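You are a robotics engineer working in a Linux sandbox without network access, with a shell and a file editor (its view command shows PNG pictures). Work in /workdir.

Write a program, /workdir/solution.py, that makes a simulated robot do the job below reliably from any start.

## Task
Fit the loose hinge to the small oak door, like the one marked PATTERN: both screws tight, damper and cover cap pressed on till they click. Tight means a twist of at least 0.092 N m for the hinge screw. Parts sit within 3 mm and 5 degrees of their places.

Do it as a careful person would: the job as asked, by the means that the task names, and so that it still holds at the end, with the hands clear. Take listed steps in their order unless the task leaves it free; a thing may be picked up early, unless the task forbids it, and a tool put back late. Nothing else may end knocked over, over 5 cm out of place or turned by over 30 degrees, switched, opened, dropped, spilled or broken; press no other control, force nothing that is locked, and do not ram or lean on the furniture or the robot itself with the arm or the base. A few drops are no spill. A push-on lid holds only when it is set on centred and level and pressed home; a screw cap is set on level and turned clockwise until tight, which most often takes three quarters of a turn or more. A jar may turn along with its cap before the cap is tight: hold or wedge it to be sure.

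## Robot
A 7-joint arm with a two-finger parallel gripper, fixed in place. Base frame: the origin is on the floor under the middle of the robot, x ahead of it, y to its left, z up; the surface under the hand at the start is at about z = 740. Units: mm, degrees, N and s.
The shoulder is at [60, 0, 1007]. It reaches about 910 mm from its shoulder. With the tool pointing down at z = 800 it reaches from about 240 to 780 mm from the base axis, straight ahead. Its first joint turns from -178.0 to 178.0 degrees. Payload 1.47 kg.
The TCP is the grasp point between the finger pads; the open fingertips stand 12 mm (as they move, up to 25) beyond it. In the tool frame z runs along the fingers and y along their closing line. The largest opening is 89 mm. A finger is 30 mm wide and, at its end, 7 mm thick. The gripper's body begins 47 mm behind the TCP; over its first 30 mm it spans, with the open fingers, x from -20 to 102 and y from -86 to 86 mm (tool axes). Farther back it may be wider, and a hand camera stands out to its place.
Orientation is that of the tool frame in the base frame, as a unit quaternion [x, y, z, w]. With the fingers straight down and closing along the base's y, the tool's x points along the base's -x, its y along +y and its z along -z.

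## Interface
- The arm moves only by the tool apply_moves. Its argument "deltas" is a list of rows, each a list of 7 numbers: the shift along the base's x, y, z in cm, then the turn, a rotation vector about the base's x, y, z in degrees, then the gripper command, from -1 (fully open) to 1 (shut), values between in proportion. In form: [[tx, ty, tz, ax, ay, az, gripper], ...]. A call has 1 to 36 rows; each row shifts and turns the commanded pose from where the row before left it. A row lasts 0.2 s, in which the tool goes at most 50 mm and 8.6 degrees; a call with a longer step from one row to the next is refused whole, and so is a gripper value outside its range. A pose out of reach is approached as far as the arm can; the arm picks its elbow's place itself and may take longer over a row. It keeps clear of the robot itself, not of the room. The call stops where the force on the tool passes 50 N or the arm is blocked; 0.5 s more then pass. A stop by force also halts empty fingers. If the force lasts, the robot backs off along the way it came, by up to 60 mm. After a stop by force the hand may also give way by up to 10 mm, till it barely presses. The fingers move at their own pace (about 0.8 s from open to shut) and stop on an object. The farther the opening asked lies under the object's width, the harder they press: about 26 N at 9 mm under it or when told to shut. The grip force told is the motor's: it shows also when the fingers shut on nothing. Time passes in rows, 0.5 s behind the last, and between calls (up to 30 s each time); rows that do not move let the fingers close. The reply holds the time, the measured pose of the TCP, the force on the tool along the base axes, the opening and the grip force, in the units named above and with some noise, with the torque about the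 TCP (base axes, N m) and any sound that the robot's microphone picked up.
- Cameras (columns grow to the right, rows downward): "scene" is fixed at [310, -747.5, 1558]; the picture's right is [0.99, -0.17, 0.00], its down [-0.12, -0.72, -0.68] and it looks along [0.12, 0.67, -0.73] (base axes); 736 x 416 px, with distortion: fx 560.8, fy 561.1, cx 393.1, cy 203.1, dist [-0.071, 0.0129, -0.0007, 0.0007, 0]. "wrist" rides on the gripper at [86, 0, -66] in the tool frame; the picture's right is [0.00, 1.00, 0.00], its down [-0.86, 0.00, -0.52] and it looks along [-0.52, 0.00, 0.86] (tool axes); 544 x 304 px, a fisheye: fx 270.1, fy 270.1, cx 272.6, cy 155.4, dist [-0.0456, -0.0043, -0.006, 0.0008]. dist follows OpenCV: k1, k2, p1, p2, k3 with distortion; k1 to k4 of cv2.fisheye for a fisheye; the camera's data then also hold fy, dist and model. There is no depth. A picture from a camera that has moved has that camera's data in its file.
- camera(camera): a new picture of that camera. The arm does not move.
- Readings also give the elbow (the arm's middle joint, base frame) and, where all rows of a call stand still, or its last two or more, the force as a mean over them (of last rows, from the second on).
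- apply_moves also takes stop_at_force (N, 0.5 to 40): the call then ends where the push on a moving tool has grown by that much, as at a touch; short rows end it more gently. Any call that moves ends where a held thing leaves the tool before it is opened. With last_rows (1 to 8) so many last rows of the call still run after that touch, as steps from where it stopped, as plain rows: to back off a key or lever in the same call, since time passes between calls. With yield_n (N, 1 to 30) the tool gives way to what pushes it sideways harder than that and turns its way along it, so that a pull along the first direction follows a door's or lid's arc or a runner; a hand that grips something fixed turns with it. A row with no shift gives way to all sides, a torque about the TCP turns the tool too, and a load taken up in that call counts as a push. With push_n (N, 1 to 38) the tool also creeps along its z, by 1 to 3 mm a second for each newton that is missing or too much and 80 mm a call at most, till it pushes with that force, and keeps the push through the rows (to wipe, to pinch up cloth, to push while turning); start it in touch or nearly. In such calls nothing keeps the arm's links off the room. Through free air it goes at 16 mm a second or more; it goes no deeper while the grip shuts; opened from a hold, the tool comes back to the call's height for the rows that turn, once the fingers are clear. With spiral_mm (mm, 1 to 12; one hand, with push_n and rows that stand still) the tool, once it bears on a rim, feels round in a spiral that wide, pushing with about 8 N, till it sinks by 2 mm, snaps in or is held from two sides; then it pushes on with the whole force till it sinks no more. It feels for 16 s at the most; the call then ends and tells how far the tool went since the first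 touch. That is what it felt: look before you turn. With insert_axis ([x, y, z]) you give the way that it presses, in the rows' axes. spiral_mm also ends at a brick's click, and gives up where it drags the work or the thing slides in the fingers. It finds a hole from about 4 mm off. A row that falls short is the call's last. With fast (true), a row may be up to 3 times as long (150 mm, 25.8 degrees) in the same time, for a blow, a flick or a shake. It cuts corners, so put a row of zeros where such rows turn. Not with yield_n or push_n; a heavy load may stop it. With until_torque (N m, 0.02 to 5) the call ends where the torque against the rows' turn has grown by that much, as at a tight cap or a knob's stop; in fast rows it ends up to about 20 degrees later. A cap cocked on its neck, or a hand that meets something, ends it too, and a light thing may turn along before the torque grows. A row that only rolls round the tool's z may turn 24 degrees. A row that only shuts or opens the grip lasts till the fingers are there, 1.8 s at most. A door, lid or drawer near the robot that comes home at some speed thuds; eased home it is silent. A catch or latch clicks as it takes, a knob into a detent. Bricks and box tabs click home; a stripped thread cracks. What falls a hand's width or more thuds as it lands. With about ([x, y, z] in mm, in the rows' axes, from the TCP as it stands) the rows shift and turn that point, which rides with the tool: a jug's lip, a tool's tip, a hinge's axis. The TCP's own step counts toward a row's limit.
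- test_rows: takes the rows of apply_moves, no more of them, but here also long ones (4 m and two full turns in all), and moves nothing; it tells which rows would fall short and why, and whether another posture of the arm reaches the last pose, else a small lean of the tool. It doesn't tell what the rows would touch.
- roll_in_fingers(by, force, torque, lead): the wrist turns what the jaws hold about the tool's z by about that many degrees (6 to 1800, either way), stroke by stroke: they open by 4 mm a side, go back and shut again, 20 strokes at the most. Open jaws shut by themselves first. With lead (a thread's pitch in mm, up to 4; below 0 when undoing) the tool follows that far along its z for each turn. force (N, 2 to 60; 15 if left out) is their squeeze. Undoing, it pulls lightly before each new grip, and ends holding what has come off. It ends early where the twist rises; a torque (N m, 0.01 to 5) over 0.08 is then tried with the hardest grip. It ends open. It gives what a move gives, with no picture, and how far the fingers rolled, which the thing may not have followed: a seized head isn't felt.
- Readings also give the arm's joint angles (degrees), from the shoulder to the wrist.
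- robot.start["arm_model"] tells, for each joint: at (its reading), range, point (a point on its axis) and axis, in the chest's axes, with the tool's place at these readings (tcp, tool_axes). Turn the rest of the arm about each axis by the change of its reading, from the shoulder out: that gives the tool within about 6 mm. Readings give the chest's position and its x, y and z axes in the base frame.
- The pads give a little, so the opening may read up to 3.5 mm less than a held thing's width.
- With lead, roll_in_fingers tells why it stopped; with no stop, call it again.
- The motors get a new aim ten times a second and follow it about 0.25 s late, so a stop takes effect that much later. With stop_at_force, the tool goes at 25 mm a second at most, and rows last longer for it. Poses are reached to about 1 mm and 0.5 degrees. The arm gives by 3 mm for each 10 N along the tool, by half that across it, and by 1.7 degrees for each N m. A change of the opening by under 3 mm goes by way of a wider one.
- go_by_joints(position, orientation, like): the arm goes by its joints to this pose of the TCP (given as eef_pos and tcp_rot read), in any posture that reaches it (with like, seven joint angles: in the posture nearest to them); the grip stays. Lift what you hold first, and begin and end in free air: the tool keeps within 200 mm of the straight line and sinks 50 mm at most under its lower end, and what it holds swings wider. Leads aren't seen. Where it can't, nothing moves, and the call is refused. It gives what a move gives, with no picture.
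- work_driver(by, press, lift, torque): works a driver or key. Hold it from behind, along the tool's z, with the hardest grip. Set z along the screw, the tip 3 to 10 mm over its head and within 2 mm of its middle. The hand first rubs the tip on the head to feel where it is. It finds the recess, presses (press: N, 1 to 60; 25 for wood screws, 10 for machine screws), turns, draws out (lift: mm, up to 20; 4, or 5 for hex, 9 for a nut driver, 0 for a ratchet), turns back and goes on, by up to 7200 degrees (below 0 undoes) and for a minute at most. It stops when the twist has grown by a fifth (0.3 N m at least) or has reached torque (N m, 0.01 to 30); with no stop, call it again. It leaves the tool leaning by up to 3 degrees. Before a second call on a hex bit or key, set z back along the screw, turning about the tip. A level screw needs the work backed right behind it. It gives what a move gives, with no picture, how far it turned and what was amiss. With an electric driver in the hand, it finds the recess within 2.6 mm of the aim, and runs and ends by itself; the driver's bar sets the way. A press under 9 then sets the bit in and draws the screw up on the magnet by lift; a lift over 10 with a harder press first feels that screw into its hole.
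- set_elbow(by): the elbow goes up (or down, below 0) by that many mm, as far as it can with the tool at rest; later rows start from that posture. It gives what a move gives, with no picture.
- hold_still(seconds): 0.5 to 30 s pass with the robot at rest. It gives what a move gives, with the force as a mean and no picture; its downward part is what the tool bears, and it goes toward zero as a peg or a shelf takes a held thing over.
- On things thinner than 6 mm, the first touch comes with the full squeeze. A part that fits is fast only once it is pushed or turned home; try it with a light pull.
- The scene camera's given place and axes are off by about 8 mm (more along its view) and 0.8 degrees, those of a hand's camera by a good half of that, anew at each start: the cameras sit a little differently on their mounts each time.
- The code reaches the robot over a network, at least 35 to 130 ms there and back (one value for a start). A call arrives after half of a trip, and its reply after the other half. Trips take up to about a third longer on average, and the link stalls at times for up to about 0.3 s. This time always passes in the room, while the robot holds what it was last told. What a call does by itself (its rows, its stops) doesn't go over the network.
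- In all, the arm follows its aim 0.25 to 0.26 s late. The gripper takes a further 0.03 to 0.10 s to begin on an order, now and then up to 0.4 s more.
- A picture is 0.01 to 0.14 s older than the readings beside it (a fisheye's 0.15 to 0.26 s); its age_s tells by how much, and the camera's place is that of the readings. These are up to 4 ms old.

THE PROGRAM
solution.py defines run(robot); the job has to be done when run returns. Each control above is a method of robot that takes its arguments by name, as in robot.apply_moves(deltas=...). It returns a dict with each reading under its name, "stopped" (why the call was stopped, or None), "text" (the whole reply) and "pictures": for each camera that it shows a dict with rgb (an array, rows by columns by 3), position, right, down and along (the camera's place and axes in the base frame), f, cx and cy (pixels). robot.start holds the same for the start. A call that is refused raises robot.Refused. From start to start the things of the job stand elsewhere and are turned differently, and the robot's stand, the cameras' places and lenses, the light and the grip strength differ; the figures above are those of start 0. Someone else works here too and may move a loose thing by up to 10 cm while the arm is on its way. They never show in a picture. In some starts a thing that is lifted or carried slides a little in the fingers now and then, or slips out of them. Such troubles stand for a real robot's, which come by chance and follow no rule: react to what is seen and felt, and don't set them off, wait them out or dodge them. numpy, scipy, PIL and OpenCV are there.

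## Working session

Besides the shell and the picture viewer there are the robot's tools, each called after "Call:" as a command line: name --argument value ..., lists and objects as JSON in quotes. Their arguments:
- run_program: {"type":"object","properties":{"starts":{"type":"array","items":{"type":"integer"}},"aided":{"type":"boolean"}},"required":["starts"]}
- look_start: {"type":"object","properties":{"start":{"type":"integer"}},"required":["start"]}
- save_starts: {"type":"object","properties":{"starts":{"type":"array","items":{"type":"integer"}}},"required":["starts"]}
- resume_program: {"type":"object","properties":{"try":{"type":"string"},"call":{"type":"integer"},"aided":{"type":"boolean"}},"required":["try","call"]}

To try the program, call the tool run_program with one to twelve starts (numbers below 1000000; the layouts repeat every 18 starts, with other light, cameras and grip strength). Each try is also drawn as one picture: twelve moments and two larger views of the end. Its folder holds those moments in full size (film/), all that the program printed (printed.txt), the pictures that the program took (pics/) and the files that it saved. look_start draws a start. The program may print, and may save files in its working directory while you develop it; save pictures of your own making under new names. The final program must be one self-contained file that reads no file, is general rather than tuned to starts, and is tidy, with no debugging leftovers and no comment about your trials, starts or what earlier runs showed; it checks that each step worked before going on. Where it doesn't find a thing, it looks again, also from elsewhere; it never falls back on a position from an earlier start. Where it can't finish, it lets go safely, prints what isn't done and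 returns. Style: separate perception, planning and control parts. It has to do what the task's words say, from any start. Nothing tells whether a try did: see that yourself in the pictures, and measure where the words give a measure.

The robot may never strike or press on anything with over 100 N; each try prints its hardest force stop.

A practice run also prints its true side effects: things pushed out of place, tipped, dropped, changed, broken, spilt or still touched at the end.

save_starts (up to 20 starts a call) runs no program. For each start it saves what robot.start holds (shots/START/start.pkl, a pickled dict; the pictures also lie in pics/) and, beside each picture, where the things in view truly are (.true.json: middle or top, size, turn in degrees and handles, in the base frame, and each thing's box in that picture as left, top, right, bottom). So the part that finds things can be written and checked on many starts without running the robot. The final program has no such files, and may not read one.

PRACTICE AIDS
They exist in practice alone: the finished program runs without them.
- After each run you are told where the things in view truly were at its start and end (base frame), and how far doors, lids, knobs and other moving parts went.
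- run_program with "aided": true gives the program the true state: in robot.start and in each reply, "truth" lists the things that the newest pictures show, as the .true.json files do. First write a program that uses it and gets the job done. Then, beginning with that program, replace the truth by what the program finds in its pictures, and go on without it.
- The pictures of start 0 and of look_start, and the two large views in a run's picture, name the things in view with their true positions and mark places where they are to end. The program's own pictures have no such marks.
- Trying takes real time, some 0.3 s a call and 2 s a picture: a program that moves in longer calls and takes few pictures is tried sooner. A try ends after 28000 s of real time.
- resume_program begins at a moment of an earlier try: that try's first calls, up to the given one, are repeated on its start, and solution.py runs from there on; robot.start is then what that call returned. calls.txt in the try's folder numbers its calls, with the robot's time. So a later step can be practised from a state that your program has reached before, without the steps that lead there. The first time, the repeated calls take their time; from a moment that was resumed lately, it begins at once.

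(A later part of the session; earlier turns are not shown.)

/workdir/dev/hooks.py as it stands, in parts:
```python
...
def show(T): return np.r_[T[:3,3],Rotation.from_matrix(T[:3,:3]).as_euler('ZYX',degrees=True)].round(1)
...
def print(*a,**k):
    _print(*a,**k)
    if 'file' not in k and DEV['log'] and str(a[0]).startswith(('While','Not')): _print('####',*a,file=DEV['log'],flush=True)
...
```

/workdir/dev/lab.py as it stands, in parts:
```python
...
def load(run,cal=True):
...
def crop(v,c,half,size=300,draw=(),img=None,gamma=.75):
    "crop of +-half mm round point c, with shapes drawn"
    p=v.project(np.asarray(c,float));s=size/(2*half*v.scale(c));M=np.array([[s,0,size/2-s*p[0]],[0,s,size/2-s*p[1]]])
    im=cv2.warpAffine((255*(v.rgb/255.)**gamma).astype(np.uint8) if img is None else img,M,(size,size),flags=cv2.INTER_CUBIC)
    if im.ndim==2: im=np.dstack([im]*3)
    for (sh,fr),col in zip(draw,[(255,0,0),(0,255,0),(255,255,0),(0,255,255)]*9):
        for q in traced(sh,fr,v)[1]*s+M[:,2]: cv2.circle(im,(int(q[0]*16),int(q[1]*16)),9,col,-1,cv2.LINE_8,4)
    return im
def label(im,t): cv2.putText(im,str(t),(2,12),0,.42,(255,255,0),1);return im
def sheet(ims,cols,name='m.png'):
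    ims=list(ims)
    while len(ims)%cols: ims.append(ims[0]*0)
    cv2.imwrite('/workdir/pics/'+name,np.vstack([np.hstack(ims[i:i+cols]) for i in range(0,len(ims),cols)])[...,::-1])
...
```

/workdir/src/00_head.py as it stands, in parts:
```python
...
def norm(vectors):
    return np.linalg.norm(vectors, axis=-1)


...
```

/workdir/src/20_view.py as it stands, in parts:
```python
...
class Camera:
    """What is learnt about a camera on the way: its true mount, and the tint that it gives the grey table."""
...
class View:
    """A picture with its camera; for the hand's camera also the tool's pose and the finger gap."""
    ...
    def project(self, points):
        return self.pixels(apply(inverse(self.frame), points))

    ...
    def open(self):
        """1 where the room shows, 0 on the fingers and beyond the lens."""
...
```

View /workdir/pics/m.png

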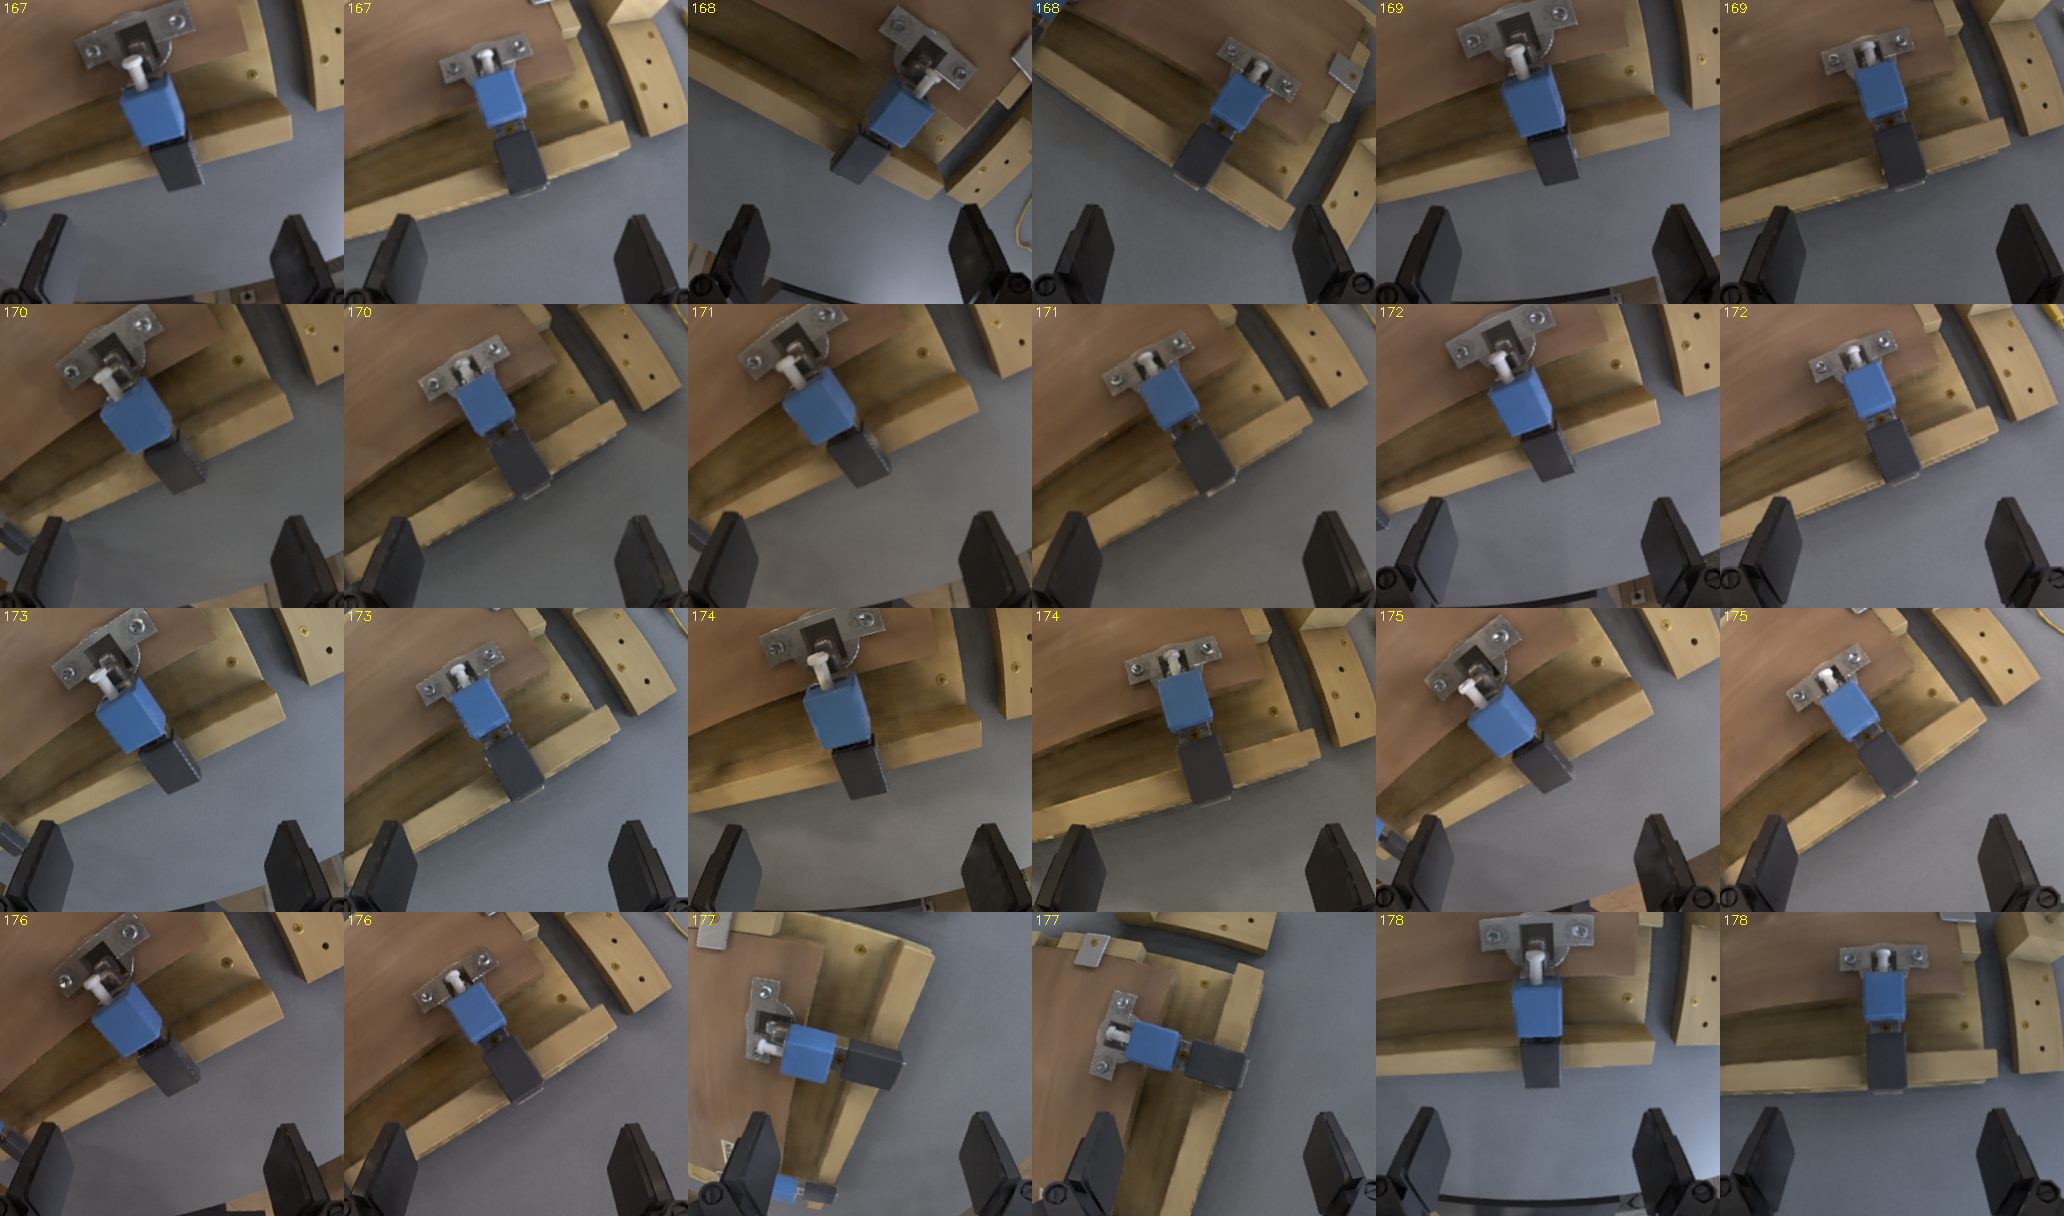

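View /workdir/runs/076_start177/film.png

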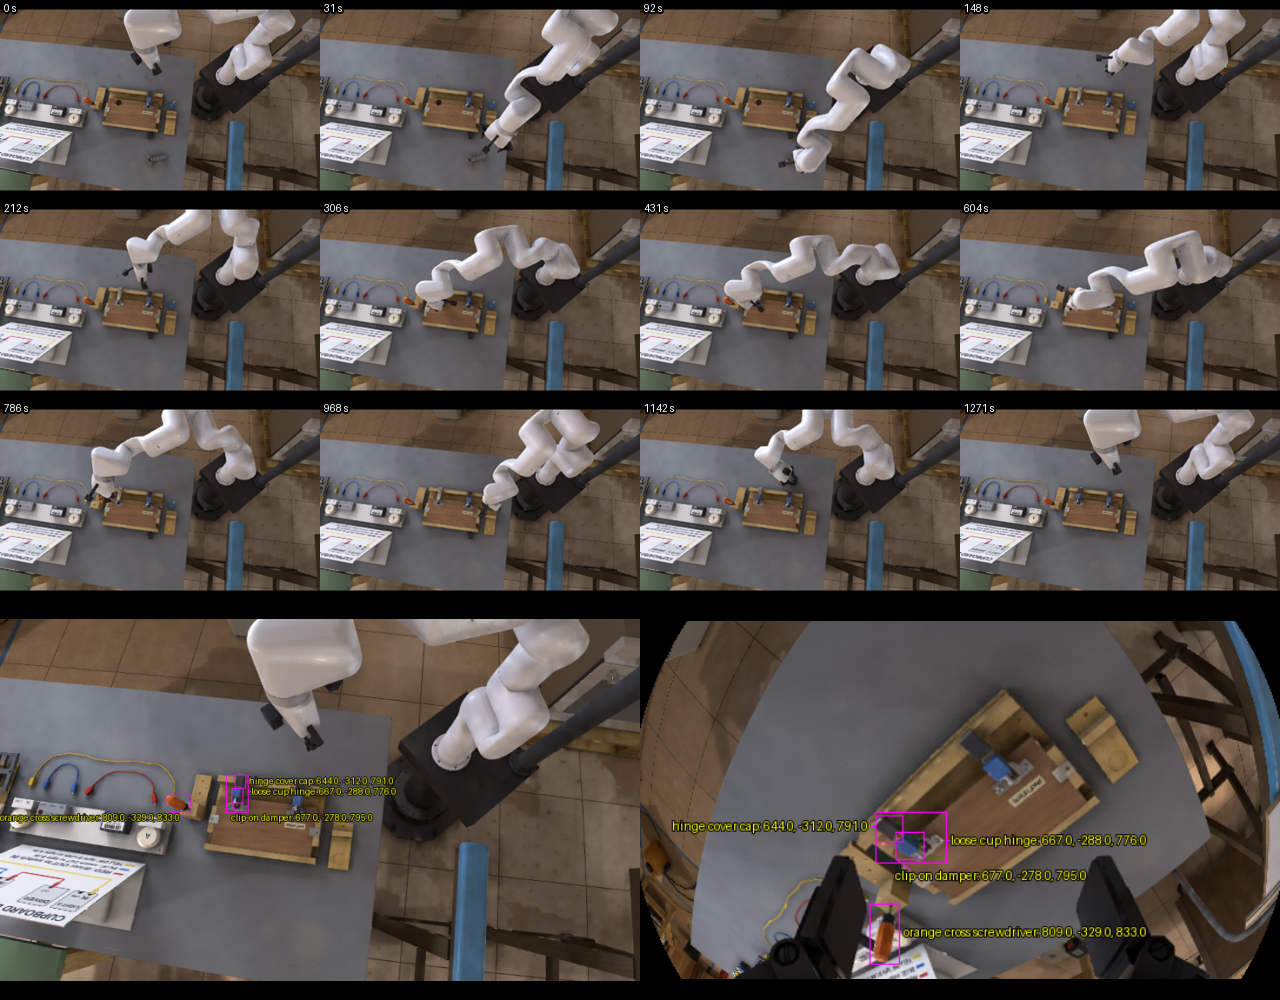

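Call:
run_program --starts '[179,180,181,182,183,184,185,186,187,188,189,190]'

```text
start 179: the program ran to its end; ended at 767 s after 393 calls; force stops 0; side effects: none; picture: runs/077_start179/film.png
truly, at the start (base frame, mm): loose cup hinge middle [794.0, 131.0, 751.0], turned 122.0 degrees; hinge screw middle [435.0, -378.0, 748.0], turned -118.0 degrees; hinge screw middle [462.0, -380.0, 748.0], turned 162.0 degrees; clip-on damper middle [465.0, 101.0, 750.0], turned -150.0 degrees; hinge cover cap middle [509.0, 207.0, 746.0], turned -30.0 degrees; orange cross screwdriver middle [589.0, -305.0, 833.0], turned 0.0 degrees; yellow plug middle [562.0, -391.0, 746.0], turned -176.0 degrees; red plug middle [563.0, -450.0, 746.0], turned -135.0 degrees
truly, at the end (base frame, mm): loose cup hinge middle [518.0, -175.0, 776.0], turned -90.0 degrees; hinge screw middle [560.0, -199.0, 768.0], turned -158.0 degrees; clip-on damper middle [532.0, -175.0, 795.0], turned -90.0 degrees; hinge cover cap middle [485.0, -175.0, 791.0], turned -90.0 degrees; orange cross screwdriver middle [591.0, -305.0, 833.0], turned 1.0 degrees; yellow plug middle [562.0, -391.0, 746.0], turned -176.0 degrees; red plug middle [563.0, -450.0, 746.0], turned -135.0 degrees
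The hinge is fitted.

start 180: the program ran to its end; ended at 808 s after 421 calls; force stops 0; side effects: none; picture: runs/077_start180/film.png
truly, at the start (base frame, mm): loose cup hinge middle [778.0, 46.0, 752.0], turned 144.0 degrees; hinge screw middle [442.0, -249.0, 748.0], turned -101.0 degrees; hinge screw middle [452.0, -327.0, 748.0], turned 121.0 degrees; clip-on damper middle [378.0, -204.0, 750.0], turned 170.0 degrees; hinge cover cap middle [430.0, -141.0, 746.0], turned 5.0 degrees; orange cross screwdriver middle [639.0, -455.0, 833.0], turned 0.0 degrees
truly, at the end (base frame, mm): loose cup hinge middle [568.0, -325.0, 776.0], turned -90.0 degrees; hinge screw middle [611.0, -301.0, 768.0], turned -70.0 degrees; hinge screw middle [611.0, -349.0, 768.0], turned 71.0 degrees; clip-on damper middle [582.0, -325.0, 795.0], turned -90.0 degrees; hinge cover cap middle [535.0, -325.0, 791.0], turned 90.0 degrees; orange cross screwdriver middle [640.0, -456.0, 833.0], turned 1.0 degrees
The hinge is fitted.

start 181: the program ran to its end; ended at 830 s after 416 calls; force stops 0; side effects: none; picture: runs/077_start181/film.png
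truly, at the start (base frame, mm): loose cup hinge middle [502.0, 500.0, 762.0], turned -85.0 degrees; hinge screw middle [696.0, 10.0, 748.0], turned -110.0 degrees; clip-on damper middle [523.0, 163.0, 750.0], turned 126.0 degrees; hinge cover cap middle [413.0, 383.0, 746.0], turned -48.0 degrees; orange cross screwdriver middle [809.0, 165.0, 833.0], turned 45.0 degrees
truly, at the end (base frame, mm): loose cup hinge middle [667.0, 207.0, 776.0], turned -45.0 degrees; hinge screw middle [680.0, 254.0, 768.0], turned 168.0 degrees; hinge screw middle [714.0, 220.0, 768.0], turned 174.0 degrees; clip-on damper middle [677.0, 217.0, 795.0], turned -45.0 degrees; hinge cover cap middle [644.0, 183.0, 791.0], turned -45.0 degrees
The hinge is fitted.

start 182: the program ran to its end; ended at 947 s after 518 calls; force stops 0; side effects: none; picture: runs/077_start182/film.png
truly, at the start (base frame, mm): loose cup hinge middle [690.0, 367.0, 762.0], turned -65.0 degrees; hinge screw middle [442.0, 134.0, 748.0], turned -41.0 degrees; hinge screw middle [716.0, -67.0, 743.0], turned -15.0 degrees; clip-on damper middle [480.0, 366.0, 750.0], turned -15.0 degrees; hinge cover cap middle [556.0, 391.0, 746.0], turned -169.0 degrees; orange cross screwdriver middle [639.0, -105.0, 833.0], turned 0.0 degrees
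truly, at the end (base frame, mm): loose cup hinge middle [568.0, 25.0, 776.0], turned -90.0 degrees; clip-on damper middle [582.0, 25.0, 795.0], turned -90.0 degrees; hinge cover cap middle [535.0, 24.0, 791.0], turned 90.0 degrees; orange cross screwdriver middle [641.0, -106.0, 833.0], turned 0.0 degrees
While trying to set the second screw: the fingers did not get down to the screw.
The hinge is fitted.

start 183: the program ran to its end; ended at 2156 s after 1715 calls; force stops 0; side effects: none; picture: runs/077_start183/film.png
truly, at the start (base frame, mm): loose cup hinge middle [435.0, 267.0, 751.0], turned -104.0 degrees; hinge screw middle [642.0, 261.0, 748.0], turned -17.0 degrees; hinge screw middle [723.0, 194.0, 748.0], turned -67.0 degrees; clip-on damper middle [266.0, 617.0, 750.0], turned -149.0 degrees; hinge cover cap middle [566.0, 266.0, 746.0], turned 137.0 degrees
truly, at the end (base frame, mm): loose cup hinge middle [454.0, 217.0, 756.0], turned 89.0 degrees; hinge screw middle [642.0, 261.0, 748.0], turned -17.0 degrees; hinge screw middle [723.0, 194.0, 748.0], turned -67.0 degrees; clip-on damper middle [266.0, 617.0, 750.0], turned -149.0 degrees; hinge cover cap middle [566.0, 266.0, 746.0], turned 137.0 degrees
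While trying to seat the hinge: the hinge has slid too far in the fingers.
While trying to seat the hinge: the hinge was not found.
While trying to seat the hinge: the hinge was not found.
While trying to seat the hinge: the hinge was not found.
While trying to seat the hinge: the hinge was not found.
While trying to seat the hinge: the hinge was not found.
While trying to seat the hinge: the hinge is no longer where it was.
While trying to seat the hinge: the hinge was not found.
While trying to seat the hinge: the hinge was not found.
While trying to seat the hinge: the hinge was not found.
Not done: seat the hinge, set the first screw, set the second screw, square the hinge, tighten the screws, put the screwdriver back, check the fixed hinge, press the damper on, press the cover cap on.

start 184: the program ran to its end; ended at 1151 s after 650 calls; force stops 0; side effects: none; picture: runs/077_start184/film.png
truly, at the start (base frame, mm): loose cup hinge middle [569.0, -128.0, 754.0], turned -9.0 degrees; hinge screw middle [455.0, -589.0, 748.0], turned -38.0 degrees; clip-on damper middle [471.0, -433.0, 750.0], turned 8.0 degrees; hinge cover cap middle [473.0, -306.0, 746.0], turned -176.0 degrees; orange cross screwdriver middle [639.0, -505.0, 833.0], turned 0.0 degrees
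truly, at the end (base frame, mm): loose cup hinge middle [568.0, -375.0, 776.0], turned -90.0 degrees; clip-on damper middle [582.0, -375.0, 795.0], turned -90.0 degrees; hinge cover cap middle [535.0, -375.0, 791.0], turned 90.0 degrees; orange cross screwdriver middle [640.0, -505.0, 833.0], turned 0.0 degrees
While trying to tighten the screws: it slipped out of the fingers.
While trying to tighten the screws: the screwdriver does not come to lie well.
The hinge is fitted.

start 185: the program ran to its end; ended at 805 s after 401 calls; force stops 0; side effects: none; picture: runs/077_start185/film.png
truly, at the start (base frame, mm): loose cup hinge middle [382.0, 490.0, 754.0], turned 46.0 degrees; hinge screw middle [693.0, 41.0, 748.0], turned 160.0 degrees; hinge screw middle [696.0, 85.0, 748.0], turned -101.0 degrees; clip-on damper middle [531.0, 180.0, 750.0], turned 17.0 degrees; hinge cover cap middle [428.0, 266.0, 746.0], turned -159.0 degrees; orange cross screwdriver middle [738.0, 236.0, 833.0], turned 45.0 degrees; yellow plug middle [780.0, 156.0, 746.0], turned -131.0 degrees; red plug middle [822.0, 115.0, 746.0], turned -90.0 degrees; red link lead middle [860.0, -5.0, 743.0]
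truly, at the end (base frame, mm): loose cup hinge middle [596.0, 279.0, 776.0], turned -46.0 degrees; hinge screw middle [643.0, 291.0, 768.0], turned -142.0 degrees; clip-on damper middle [606.0, 288.0, 795.0], turned -46.0 degrees; hinge cover cap middle [572.0, 255.0, 791.0], turned -46.0 degrees; orange cross screwdriver middle [738.0, 235.0, 833.0], turned 45.0 degrees; yellow plug middle [780.0, 156.0, 746.0], turned -131.0 degrees; red plug middle [822.0, 115.0, 746.0], turned -90.0 degrees; red link lead middle [860.0, -5.0, 743.0]
The hinge is fitted.

start 186: the program ran to its end; ended at 772 s after 370 calls; force stops 0; side effects: none; picture: runs/077_start186/film.png
truly, at the start (base frame, mm): loose cup hinge middle [364.0, 334.0, 751.0], turned -46.0 degrees; hinge screw middle [406.0, 136.0, 748.0], turned 110.0 degrees; hinge screw middle [610.0, 38.0, 748.0], turned -116.0 degrees; clip-on damper middle [475.0, 643.0, 750.0], turned -69.0 degrees; hinge cover cap middle [311.0, 441.0, 746.0], turned 155.0 degrees; orange cross screwdriver middle [589.0, 145.0, 833.0], turned 0.0 degrees; red link lead middle [505.0, -112.0, 743.0]; red plug middle [563.0, 0.0, 746.0], turned -135.0 degrees; yellow plug middle [562.0, 59.0, 746.0], turned -176.0 degrees
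truly, at the end (base frame, mm): loose cup hinge middle [518.0, 275.0, 776.0], turned -91.0 degrees; clip-on damper middle [532.0, 275.0, 795.0], turned -91.0 degrees; hinge cover cap middle [485.0, 275.0, 791.0], turned 90.0 degrees; orange cross screwdriver middle [590.0, 145.0, 833.0], turned 0.0 degrees; red link lead middle [505.0, -112.0, 743.0]; red plug middle [563.0, 0.0, 746.0], turned -135.0 degrees; yellow plug middle [562.0, 59.0, 746.0], turned -176.0 degrees
The hinge is fitted.

start 187: the program ran to its end; ended at 869 s after 452 calls; force stops 0; side effects: none; picture: runs/077_start187/film.png
truly, at the start (base frame, mm): loose cup hinge middle [761.0, 188.0, 751.0], turned 45.0 degrees; hinge screw middle [431.0, -199.0, 748.0], turned 139.0 degrees; hinge screw middle [695.0, -244.0, 748.0], turned -177.0 degrees; clip-on damper middle [449.0, -65.0, 750.0], turned -143.0 degrees; hinge cover cap middle [524.0, 159.0, 746.0], turned -131.0 degrees; orange cross screwdriver middle [589.0, -255.0, 833.0], turned 0.0 degrees
truly, at the end (base frame, mm): loose cup hinge middle [518.0, -125.0, 776.0], turned -90.0 degrees; clip-on damper middle [532.0, -125.0, 794.0], turned -92.0 degrees; hinge cover cap middle [485.0, -125.0, 791.0], turned 90.0 degrees; orange cross screwdriver middle [591.0, -255.0, 833.0], turned 0.0 degrees
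While trying to seat the hinge: it slipped out of the fingers.
The hinge is fitted.

start 188: the program ran to its end; ended at 886 s after 476 calls; force stops 0; side effects: none; picture: runs/077_start188/film.png
truly, at the start (base frame, mm): loose cup hinge middle [48.0, 646.0, 761.0], turned 170.0 degrees; hinge screw middle [281.0, 437.0, 748.0], turned 180.0 degrees; hinge screw middle [581.0, 426.0, 748.0], turned -157.0 degrees; clip-on damper middle [210.0, 484.0, 750.0], turned 27.0 degrees; hinge cover cap middle [110.0, 496.0, 746.0], turned 173.0 degrees
truly, at the end (base frame, mm): loose cup hinge middle [375.0, 568.0, 776.0], turned 0.0 degrees; clip-on damper middle [375.0, 582.0, 795.0], turned 0.0 degrees; hinge cover cap middle [375.0, 535.0, 791.0], turned 0.0 degrees
While trying to set the first screw: the screw is no longer where it was.
The hinge is fitted.

start 189: the program ran to its end; ended at 1349 s after 754 calls; force stops 0; side effects: none; picture: runs/077_start189/film.png
truly, at the start (base frame, mm): loose cup hinge middle [469.0, -124.0, 751.0], turned -23.0 degrees; hinge screw middle [492.0, -454.0, 748.0], turned -72.0 degrees; hinge screw middle [440.0, -196.0, 748.0], turned 167.0 degrees; clip-on damper middle [456.0, 48.0, 750.0], turned 107.0 degrees; hinge cover cap middle [552.0, 89.0, 746.0], turned 24.0 degrees; orange cross screwdriver middle [639.0, -405.0, 833.0], turned 0.0 degrees
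truly, at the end (base frame, mm): loose cup hinge middle [568.0, -275.0, 776.0], turned -90.0 degrees; hinge screw middle [611.0, -299.0, 768.0], turned -142.0 degrees; clip-on damper middle [582.0, -275.0, 795.0], turned -90.0 degrees; hinge cover cap middle [535.0, -275.0, 791.0], turned -90.0 degrees; orange cross screwdriver middle [641.0, -405.0, 833.0], turned 0.0 degrees
While trying to tighten the screws: it slipped out of the fingers.
While trying to tighten the screws: the screwdriver does not come to lie well.
While trying to press the damper on: it slipped out of the fingers.
While trying to press the damper on: the fingers did not get down to the damper.
The hinge is fitted.

start 190: the program ran to its end; ended at 857 s after 446 calls; force stops 0; side effects: none; picture: runs/077_start190/film.png
truly, at the start (base frame, mm): loose cup hinge middle [352.0, -51.0, 751.0], turned -33.0 degrees; hinge screw middle [637.0, -317.0, 748.0], turned -38.0 degrees; clip-on damper middle [417.0, 163.0, 750.0], turned -32.0 degrees; hinge cover cap middle [486.0, 184.0, 746.0], turned -177.0 degrees; orange cross screwdriver middle [589.0, -305.0, 833.0], turned 0.0 degrees
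truly, at the end (base frame, mm): loose cup hinge middle [518.0, -175.0, 776.0], turned -90.0 degrees; clip-on damper middle [532.0, -175.0, 795.0], turned -90.0 degrees; hinge cover cap middle [485.0, -174.0, 791.0], turned -90.0 degrees; orange cross screwdriver middle [591.0, -306.0, 833.0], turned 0.0 degrees
The hinge is fitted.
```

```bash
cd /workdir; cat > /tmp/q6.py <<'EOF'
exec(open('/workdir/dev/lab.py').read())
import json
from PIL import Image
def pics(run):
    fs=sorted(glob.glob(run+'/pics/*_wrist.png'),key=lambda f:int(f.split('/')[-1].split('_')[0]));cam=Camera();V=[]
    for f in fs:
        p=json.load(open(f[:-3]+'json'));p['rgb']=np.array(Image.open(f).convert('RGB'));v=View(p,cam,None,89);v.n=int(f.split('/')[-1].split('_')[0]);V.append(v)
    return V
if __name__=='__main__':
    V=pics('runs/077_start183');c=np.array([454,217,756.]);print(len(V))
    W=[v for v in V if norm(v.project(c)-v.centre)<70 and norm(v.eye-c)<230];print([v.n for v in W])
    ims=[label(crop(v,c,90,330),v.n) for v in W[:4]+W[4::max(1,len(W)//10)]][:13]
    ims+=[label(crop(v,np.array([532,-125,794.]),60,330),187) for v in pics('runs/077_start187')[-2:]]
    sheet(ims,5)
EOF
python3 /tmp/q6.py
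```

```text
523
[55, 95, 99, 102, 269, 272, 275, 438, 441, 444, 588, 591, 594, 731, 734, 737, 899, 902, 905]
```

View /workdir/pics/m.png

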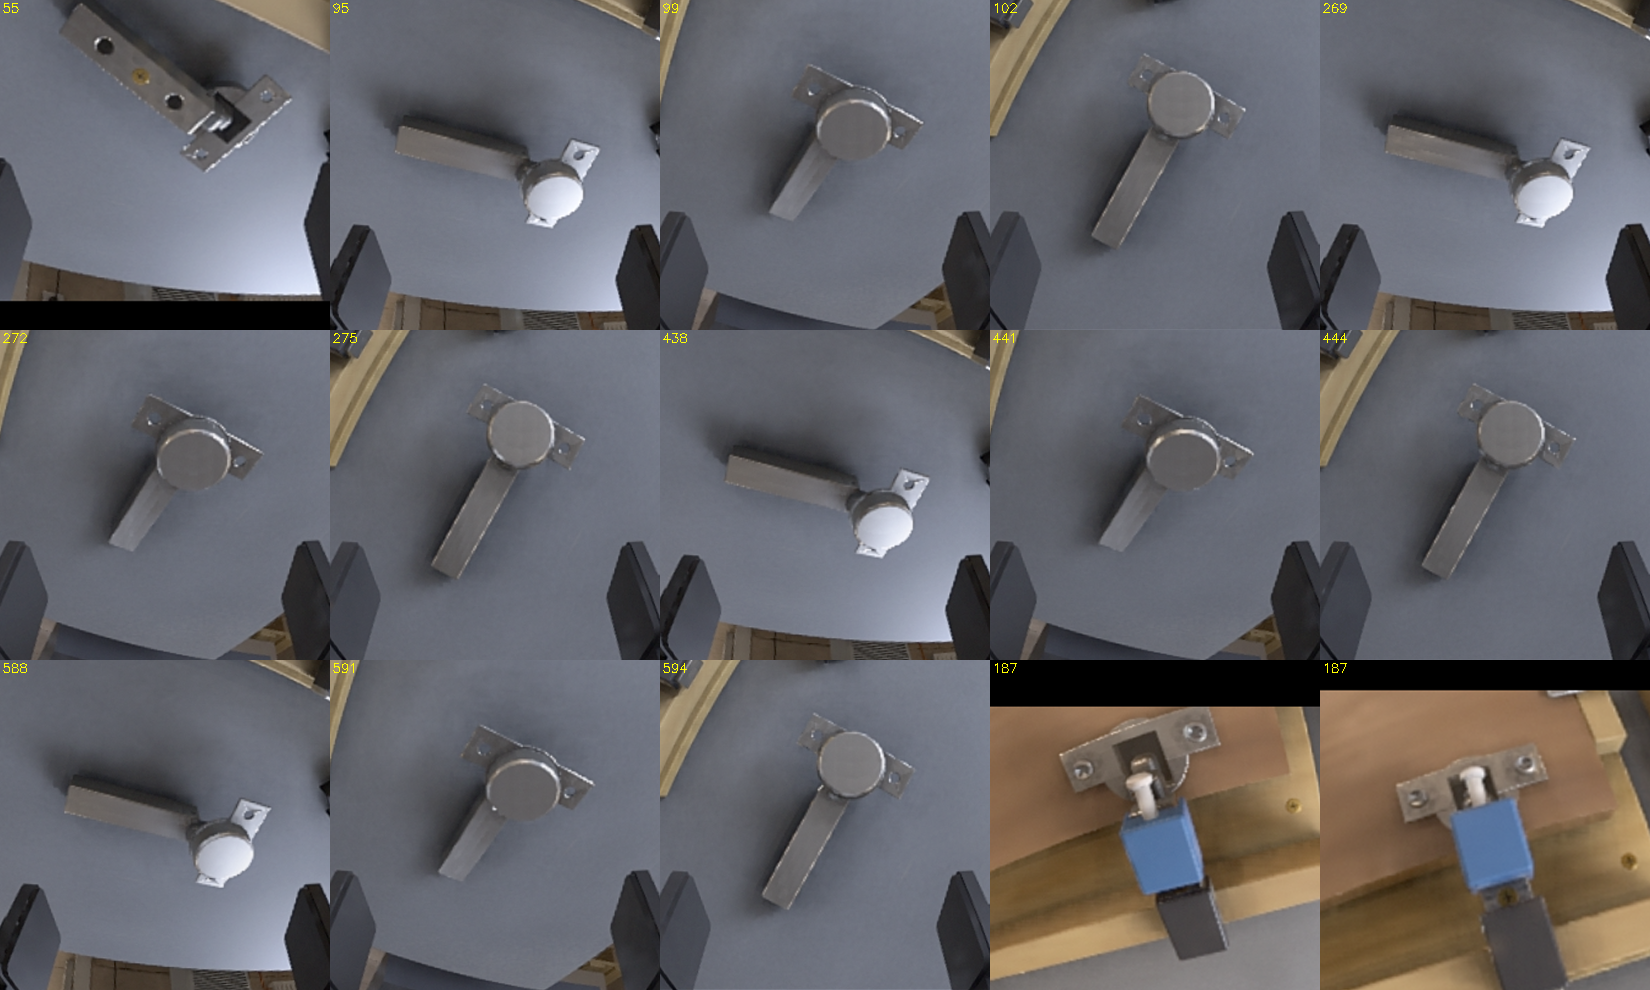

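```bash
cd /workdir && sed -n 50,96p runs/077_start183/calls.txt | tr '\n' ';'; ls runs/077_start183/film; cat > /tmp/q7.py <<'EOF'
exec(open('/tmp/q6.py').read().split('if __name__')[0])
fs=[f for f in sorted(glob.glob('runs/077_start183/pics/*_wrist.png')) if 44<int(f.split('/')[-1].split('_')[0])<97]
ims=[label(np.array(Image.open(f).convert('RGB')),f[-14:]) for f in fs]
for f in fs:
    p=json.load(open(f[:-3]+'json'));p['rgb']=None;print(f[-14:],show(View(p,Camera(),None,89).tool))
sheet(ims,3)
EOF
python3 /tmp/q7.py; cat src/32_grips.py src/23_hold.py; grep -n "def parking" -B3 -A62 src/33_planner.py
```

```text
50 83.0 s go_by_joints;51 83.8 s apply_moves;52 83.9 s camera;53 86.2 s apply_moves;54 88.4 s go_by_joints;55 89.2 s apply_moves;56 89.2 s camera;57 91.4 s apply_moves;58 92.6 s apply_moves;59 93.7 s apply_moves;60 99.0 s apply_moves;61 99.7 s apply_moves;62 99.8 s camera;63 103.1 s apply_moves;64 103.8 s apply_moves;65 103.9 s camera;66 106.1 s apply_moves;67 107.8 s apply_moves;68 109.0 s apply_moves;69 109.9 s apply_moves;70 114.3 s apply_moves;71 115.3 s apply_moves;72 118.3 s apply_moves;73 119.3 s apply_moves;74 120.5 s apply_moves;75 121.4 s apply_moves;76 123.7 s go_by_joints;77 125.1 s apply_moves;78 125.8 s apply_moves;79 125.9 s camera;80 128.0 s go_by_joints;81 128.8 s apply_moves;82 128.8 s camera;83 130.8 s go_by_joints;84 131.6 s apply_moves;85 131.7 s camera;86 134.1 s go_by_joints;87 134.8 s apply_moves;88 134.9 s camera;89 138.0 s go_by_joints;90 138.7 s apply_moves;91 138.8 s camera;92 140.7 s go_by_joints;93 141.5 s apply_moves;94 141.6 s camera;95 143.9 s go_by_joints;96 144.6 s apply_moves;00_0s.png
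01_47s.png
02_128s.png
03_203s.png
04_313s.png
05_480s.png
06_744s.png
07_920s.png
08_1137s.png
09_1408s.png
10_1830s.png
11_2156s.png
/047_wrist.png [641.43 404.93 850.94  76.45   3.22 168.59]
/051_wrist.png [622.52 373.44 842.43  33.61 -31.01 179.71]
/055_wrist.png [420.13 278.47 844.01 117.     4.58 174.21]
/058_wrist.png [ 451.61  277.45  844.3    35.16    5.04 -179.97]
/062_wrist.png [404.98 244.25 837.5   35.36 -30.9  179.82]
/067_wrist.png [425.5  270.81 806.85 -13.98 -13.92 179.98]
/075_wrist.png [677.41 362.25 842.66  89.89   0.83 179.59]
/078_wrist.png [582.86 370.55 839.12  89.89   0.21 179.88]
/095_wrist.png [449.07 231.16 842.52 109.69   4.57 174.06]
HOVER, DRIVER_HOVER = 32, 66


@dataclass(frozen=True, eq=False)
class Grip:
    """A way to hold a thing: the tool's pose in the thing's frame, its width there, the spare opening, and a cost."""
    hold: np.ndarray
    width: float
    spare: float
    cost: float
    hover: float = HOVER


def pinch(heading, pitch, inset=15):
    """The tool's pose for closed fingers whose lowest corner is at z = 0 and at most inset from the z axis."""
    side, inset = (1 if pitch >= 0 else -1), (min(inset, 15 - abs(pitch) / 3) if pitch else inset)
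    return turn(z=heading) @ pose(-side * inset * X, hand_down(0, pitch)) @ shift(15 * side, 0, -fingertip(0))


def pinches(width, spots, headings, pitches, spares):
    """Grips at spots (x, z of the fingers' lowest corner, cost); upright ones and wide openings cost least."""
    return [Grip(shift(x, 0, z) @ pinch(heading, pitch), width, spare, cost + abs(pitch) + spares[0] - spare)
            for (x, z, cost), heading, pitch, spare in itertools.product(spots, headings, pitches, spares)]


def in_rest(rest, grips):
    """Grips that were laid out level round a thing that rests turned."""
    return [replace(grip, hold=inverse(rest) @ grip.hold) for grip in grips]


def poke(heading, pitch, roll):
    """The tool's pose that puts the lowest edge or corner of the shut fingertips on the origin."""
    rotation = hand_down(heading, pitch) @ rot(roll * X)
    return pose(rotation=rotation) @ pose(np.sign(rotation[2].round(3)) * (15, 7, fingertip(0)))


def blind(slant):
    """The cost of a slant of the hand at which the screwdriver's handle hides its shaft from the camera."""
    return 25 * (abs(slant - 48) < 11)


PITCHES = (0, 10, -10, 20, -20, 30, -30, 42, -42)
SCREW_INSETS = (9, 21)   # off the middle of the pads, so that their corners clear the hinge's link as they turn
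GRIPS = {
    HINGE: pinches(18, [(x, z, abs(x + 42) / 2 + 2 * abs(z - 6)) for x in (-35, -42, -50, -60, -70, -80) for z in (2, 6, 9, 12)],
                   (0, 180), PITCHES, (16, 8)),
    DAMPER: pinches(24, [(0, 3, 0), (0, 9, 6), (-8, 3, 8), (8, 3, 8)], (0, 180), PITCHES, (16, 8)),
    CAP: pinches(24, [(0, 2, 0), (0, 5, 6), (-10, 2, 8), (10, 2, 8)], (0, 180), PITCHES, (16, 8)),
    SCREW: [Grip(shift(z=-6.5) @ pinch(heading, pitch, inset), 9, spare, abs(pitch) + 10 * bool(pitch) + inset / 4 - spare)
            for heading in range(0, 360, 15) for pitch in PITCHES for inset in SCREW_INSETS[:1 if pitch else 2]
            for spare in (12, 7)],
    DRIVER: [Grip(pose(130 * Z, hand_down(heading, pitch)) @ shift(z=-10), 27, 18, pitch + blind(pitch), DRIVER_HOVER)
             for heading in range(0, 360, 45) for pitch in range(0, 66, 5)]}
SQUARING_GRIPS = pinches(18, [(-72, 12, 0)], (0, 180), PITCHES, (16,))
# Held at the edge of the pads, a screw that stands on its head can be leant over close to the table.
TOPPLING_GRIPS = [Grip(UPSIDE_DOWN @ shift(z=-1) @ pinch(heading, 0, 6), 9, spare, -spare)
                  for heading in range(0, 360, 15) for spare in (12, 7)]
# Taken from behind with the hand nearly level, a lying screw points along the fingers.
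RAISING_GRIPS = in_rest(SCREW_LYING, pinches(9, [(2.7, -4.5, 0)], (180,), (60,), (12, 7)))
# So does a lying screwdriver; but its length lets the hand set it up with a steeper grip as well.
LIFTING_GRIPS = [Grip(inverse(DRIVER_LYING) @ shift(along, 0, -11) @ pinch(heading, side * pitch), 27, spare,
                      blind(side * (90 - pitch)) - pitch - spare - 20 * side)
                 for along in (130, 145) for heading, side in ((180, 1), (0, -1)) for pitch in range(0, 61, 10)
                 for spare in (18, 8)]
SHAFT_GRIPS = in_rest(DRIVER_LYING, pinches(6, [(x, z, 3 * z - x) for x in (64, 55, 40, 25) for z in (-7, -4, -2)],
                                            (0, 180), PITCHES, (12, 7)))
FLAT_POKES = np.array([poke(heading, 0, 0) @ shift(x, y)
                       for heading in range(0, 360, 15) for x in (-10, 0, 10) for y in (-3, 0, 3)])
LEANING_POKES = np.array([poke(heading, pitch, roll)
                          for heading in range(0, 360, 15) for pitch in range(-45, 61, 15) for roll in range(-45, 46, 15)])


def working_grips(thing):
    """Grips with which the thing, as it rests, can be put into its place."""
    return GRIPS[thing.shape] if thing.upright else RAISING_GRIPS if thing.shape is SCREW else []


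def levelled(thing, heading):
    """The frame and size of the thing as it rests, on z = 0 round the z axis, with x towards the heading."""
    rest = turn(z=-heading) @ pose(rotation=thing.frame[:3, :3])
    points = apply(rest, thing.shape.cloud(8))
    size = np.ptp(points, axis=0)
    return pose(-points.min(0) - size * [0.5, 0.5, 0]) @ rest, size


def tipping_grips(thing):
    """Slanted grips that let the hand tip a thing over by a right angle: onto its underside, or from its back onto its end."""
    rest, (length, width, _) = levelled(thing, bearing(-thing.frame[:3, 0 if thing.inverted else 2]))
    return in_rest(rest, pinches(round(width), [(length / 2 - 22.5, 2, 0)], (0,), (55,), (14, 7))
                   + pinches(round(width), [(length / 2 - 23.2, 2, 0)], (180,), (-35,), (14, 7)))


def grabs(thing):
    """Grips from all round, which leave it to the closing fingers to line the thing up."""
    grips = []
    for heading in range(0, 360, 10):
        rest, (length, width, height) = levelled(thing, heading)
        for z in (0.6,) if thing.shape is SCREW else (2.5, 0.55 * height):
            spots = [(x, z, 4 * width + abs(x) / 2 + z) for x in np.linspace(-1, 1, 9) * (length / 4 + 9)]
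            grips += in_rest(rest, pinches(round(width), spots, (0,), (0,), (12, 6))
                             + pinches(round(width), spots[4:5], (0,), (20, -20, 42, -42), (12, 6)))
    return grips


def askew(grips, yaws):
    """The grips with the hand leant sideways and turned."""
    tips = shift(z=fingertip(0))
    return [replace(grip, cost=grip.cost + 2 * abs(roll) + abs(yaw),
                    hold=grip.hold @ tips @ turn(x=roll) @ turn(z=yaw) @ shift(z=-abs(roll) / 4) @ inverse(tips))
            for grip in grips for roll in (0, 12, -12, 24, -24) for yaw in yaws]


def makeshift_grips(thing):
    """Sets of grips with which to move a thing to a better place, the best set first."""
    if thing.shape is DRIVER:
        return [working_grips(thing) or LIFTING_GRIPS, SHAFT_GRIPS, askew(LIFTING_GRIPS + SHAFT_GRIPS, (0,))]
    if thing.shape is HINGE:
        return [GRIPS[HINGE], askew(GRIPS[HINGE], (0, 25, -25))]
    if thing.shape is SCREW and thing.inverted:
        return [TOPPLING_GRIPS]
    all_round = grabs(thing)
    return [working_grips(thing) or tipping_grips(thing), all_round, askew(all_round[1::2], (0,))]


def lined_up(hold, shape):
    """The hold after the pads have centred the thing and turned it flat against them."""
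    held = inverse(hold)
    if shape.boxes:
        across = max(np.vstack([held[:3, :3].T, -held[:3, :3].T]), key=lambda axis: axis[1])
    else:
        across = unit(Y - held[1, 2] * held[:3, 2]) if abs(held[1, 2]) < 0.8 else Y
    swing = unit(np.cross(across, Y)) * angle_between(across, Y)
    held = nudge(held, (0, 0, 0, *swing), shift(z=fingertip(0) - 6))
    return inverse(shift(y=-apply(held, shape.middle)[1]) @ held)


def backed_off(tool, height):
    """The pose from which the fingers come down on a thing: above, but with no shift along their closing line."""
    return pose(height * unit(Z - tool[2, 1] * tool[:3, 1])) @ tool


def fit_hold(shape, hold, view, descent, floor):
    """The hold on a thing that may have slid between the pads.

    One picture does not tell how far off the thing is; that follows from its meeting the floor after a descent.
    """
    frame, pads = view.tool @ inverse(hold), view.tool @ shift(z=18)
    forwards = unit(np.cross(pads[:3, 1], Z))
    slides = np.array([pose(along * forwards + across * pads[:3, 1])
                       for along in line(-30, 30, 0.4) for across in (-0.5, 0, 0.5)])
    results = []
    for pitch in range(-60, 61):
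        pivoted = nudge(frame, (0, 0, 0, 0, pitch, 0), pads)
        frames = slides @ shift(z=floor + descent - apply(pivoted, shape.cloud(8))[:, 2].min()) @ pivoted
        scores = edge_scores(shape, frames, [view], 0.3) - 0.03 * abs(pitch) ** 0.5
        results.append((scores.max(), frames[scores.argmax()]))
    return inverse(max(results, key=score_of)[1]) @ view.tool


168-                return proving, spot[2]
169-        raise Trouble("there is no bare ground within reach")
170-
171:    def parking_spots(self, thing):
172-        spots = self.level_spots(thing.middle, min(thing.shape.size / 2 + 25, 80))
173-        return spots[apply(self.terrain.to_jig, spots)[:, 2] < 1][:60:6]
174-
175-    def stand(self, hold):
176-        """The least turned frame in which the screwdriver can be set into its stand with this hold, or None."""
177-        frames = self.terrain.jig @ DRIVER_PLACE @ np.array([turn(z=yaw) for yaw in sorted(range(-180, 180, 45), key=abs)])
178-        return next(iter(frames[self.free(frames @ hold, 45) & self.reaches(shift(z=DRIVER_HOVER) @ frames @ hold)]), None)
179-
180:    def parking(self, thing, hold):
181-        """A frame for the thing, as upright as the hold allows, from which it can be taken well; or None."""
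182-        if thing.shape is DRIVER and hold[2, 3] > HANDLE[:, 2].min():
183-            return self.stand(hold)
184-        rests = [rest for rest in (resting(thing.shape, rest) for rest in RESTS[thing.shape])
185-                 if (rest @ hold)[2, 2] < -0.45 and apply(rest @ hold, hand_points(20))[:, 2].min() > -2]
186-        for rest in rests:
187-            for spot in self.parking_spots(thing):
188-                inwards = pose(spot) @ turn(z=self.kinematics.azimuth(spot) + 180)
189-                frames = np.array([inwards @ turn(z=angle) @ rest for angle in sorted(range(-180, 180, 30), key=abs)])
190-                for frame in frames[self.free(shift(z=2) @ frames @ hold, 40) & self.reaches(shift(z=HOVER) @ frames @ hold)]:
191-                    parked = replace(thing, frame=frame)
192-                    if next(self.grips(parked, makeshift_grips(parked)[0]), None):
193-                        return frame
194-        return None
195-
196-    def laying(self, thing, hold):
197-        """The tool pose over free table that, once lowered, leaves the held thing low, and not upside down again."""
198-        cloud, options = apply(inverse(hold), thing.shape.cloud(8)), []
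199-        for spot, pitch in itertools.product(self.parking_spots(thing), (60,) if thing.inverted else range(-40, 61, 20)):
200-            rotation = hand_down(self.kinematics.azimuth(spot), pitch)
201-            middle, bottom = rotation @ cloud.mean(0), (np.vstack([cloud, hand_points(40)]) @ rotation[2]).min()
202-            tool = pose(spot - (middle[0], middle[1], bottom - 40), rotation)
203-            if self.free([tool, shift(z=-38) @ tool], 40).all():
204-                options.append((middle[2] - bottom, tool))
205-        if not options:
206-            raise Trouble("there is no free table within reach")
207-        return min(options, key=score_of)[1]
208-
209-
```

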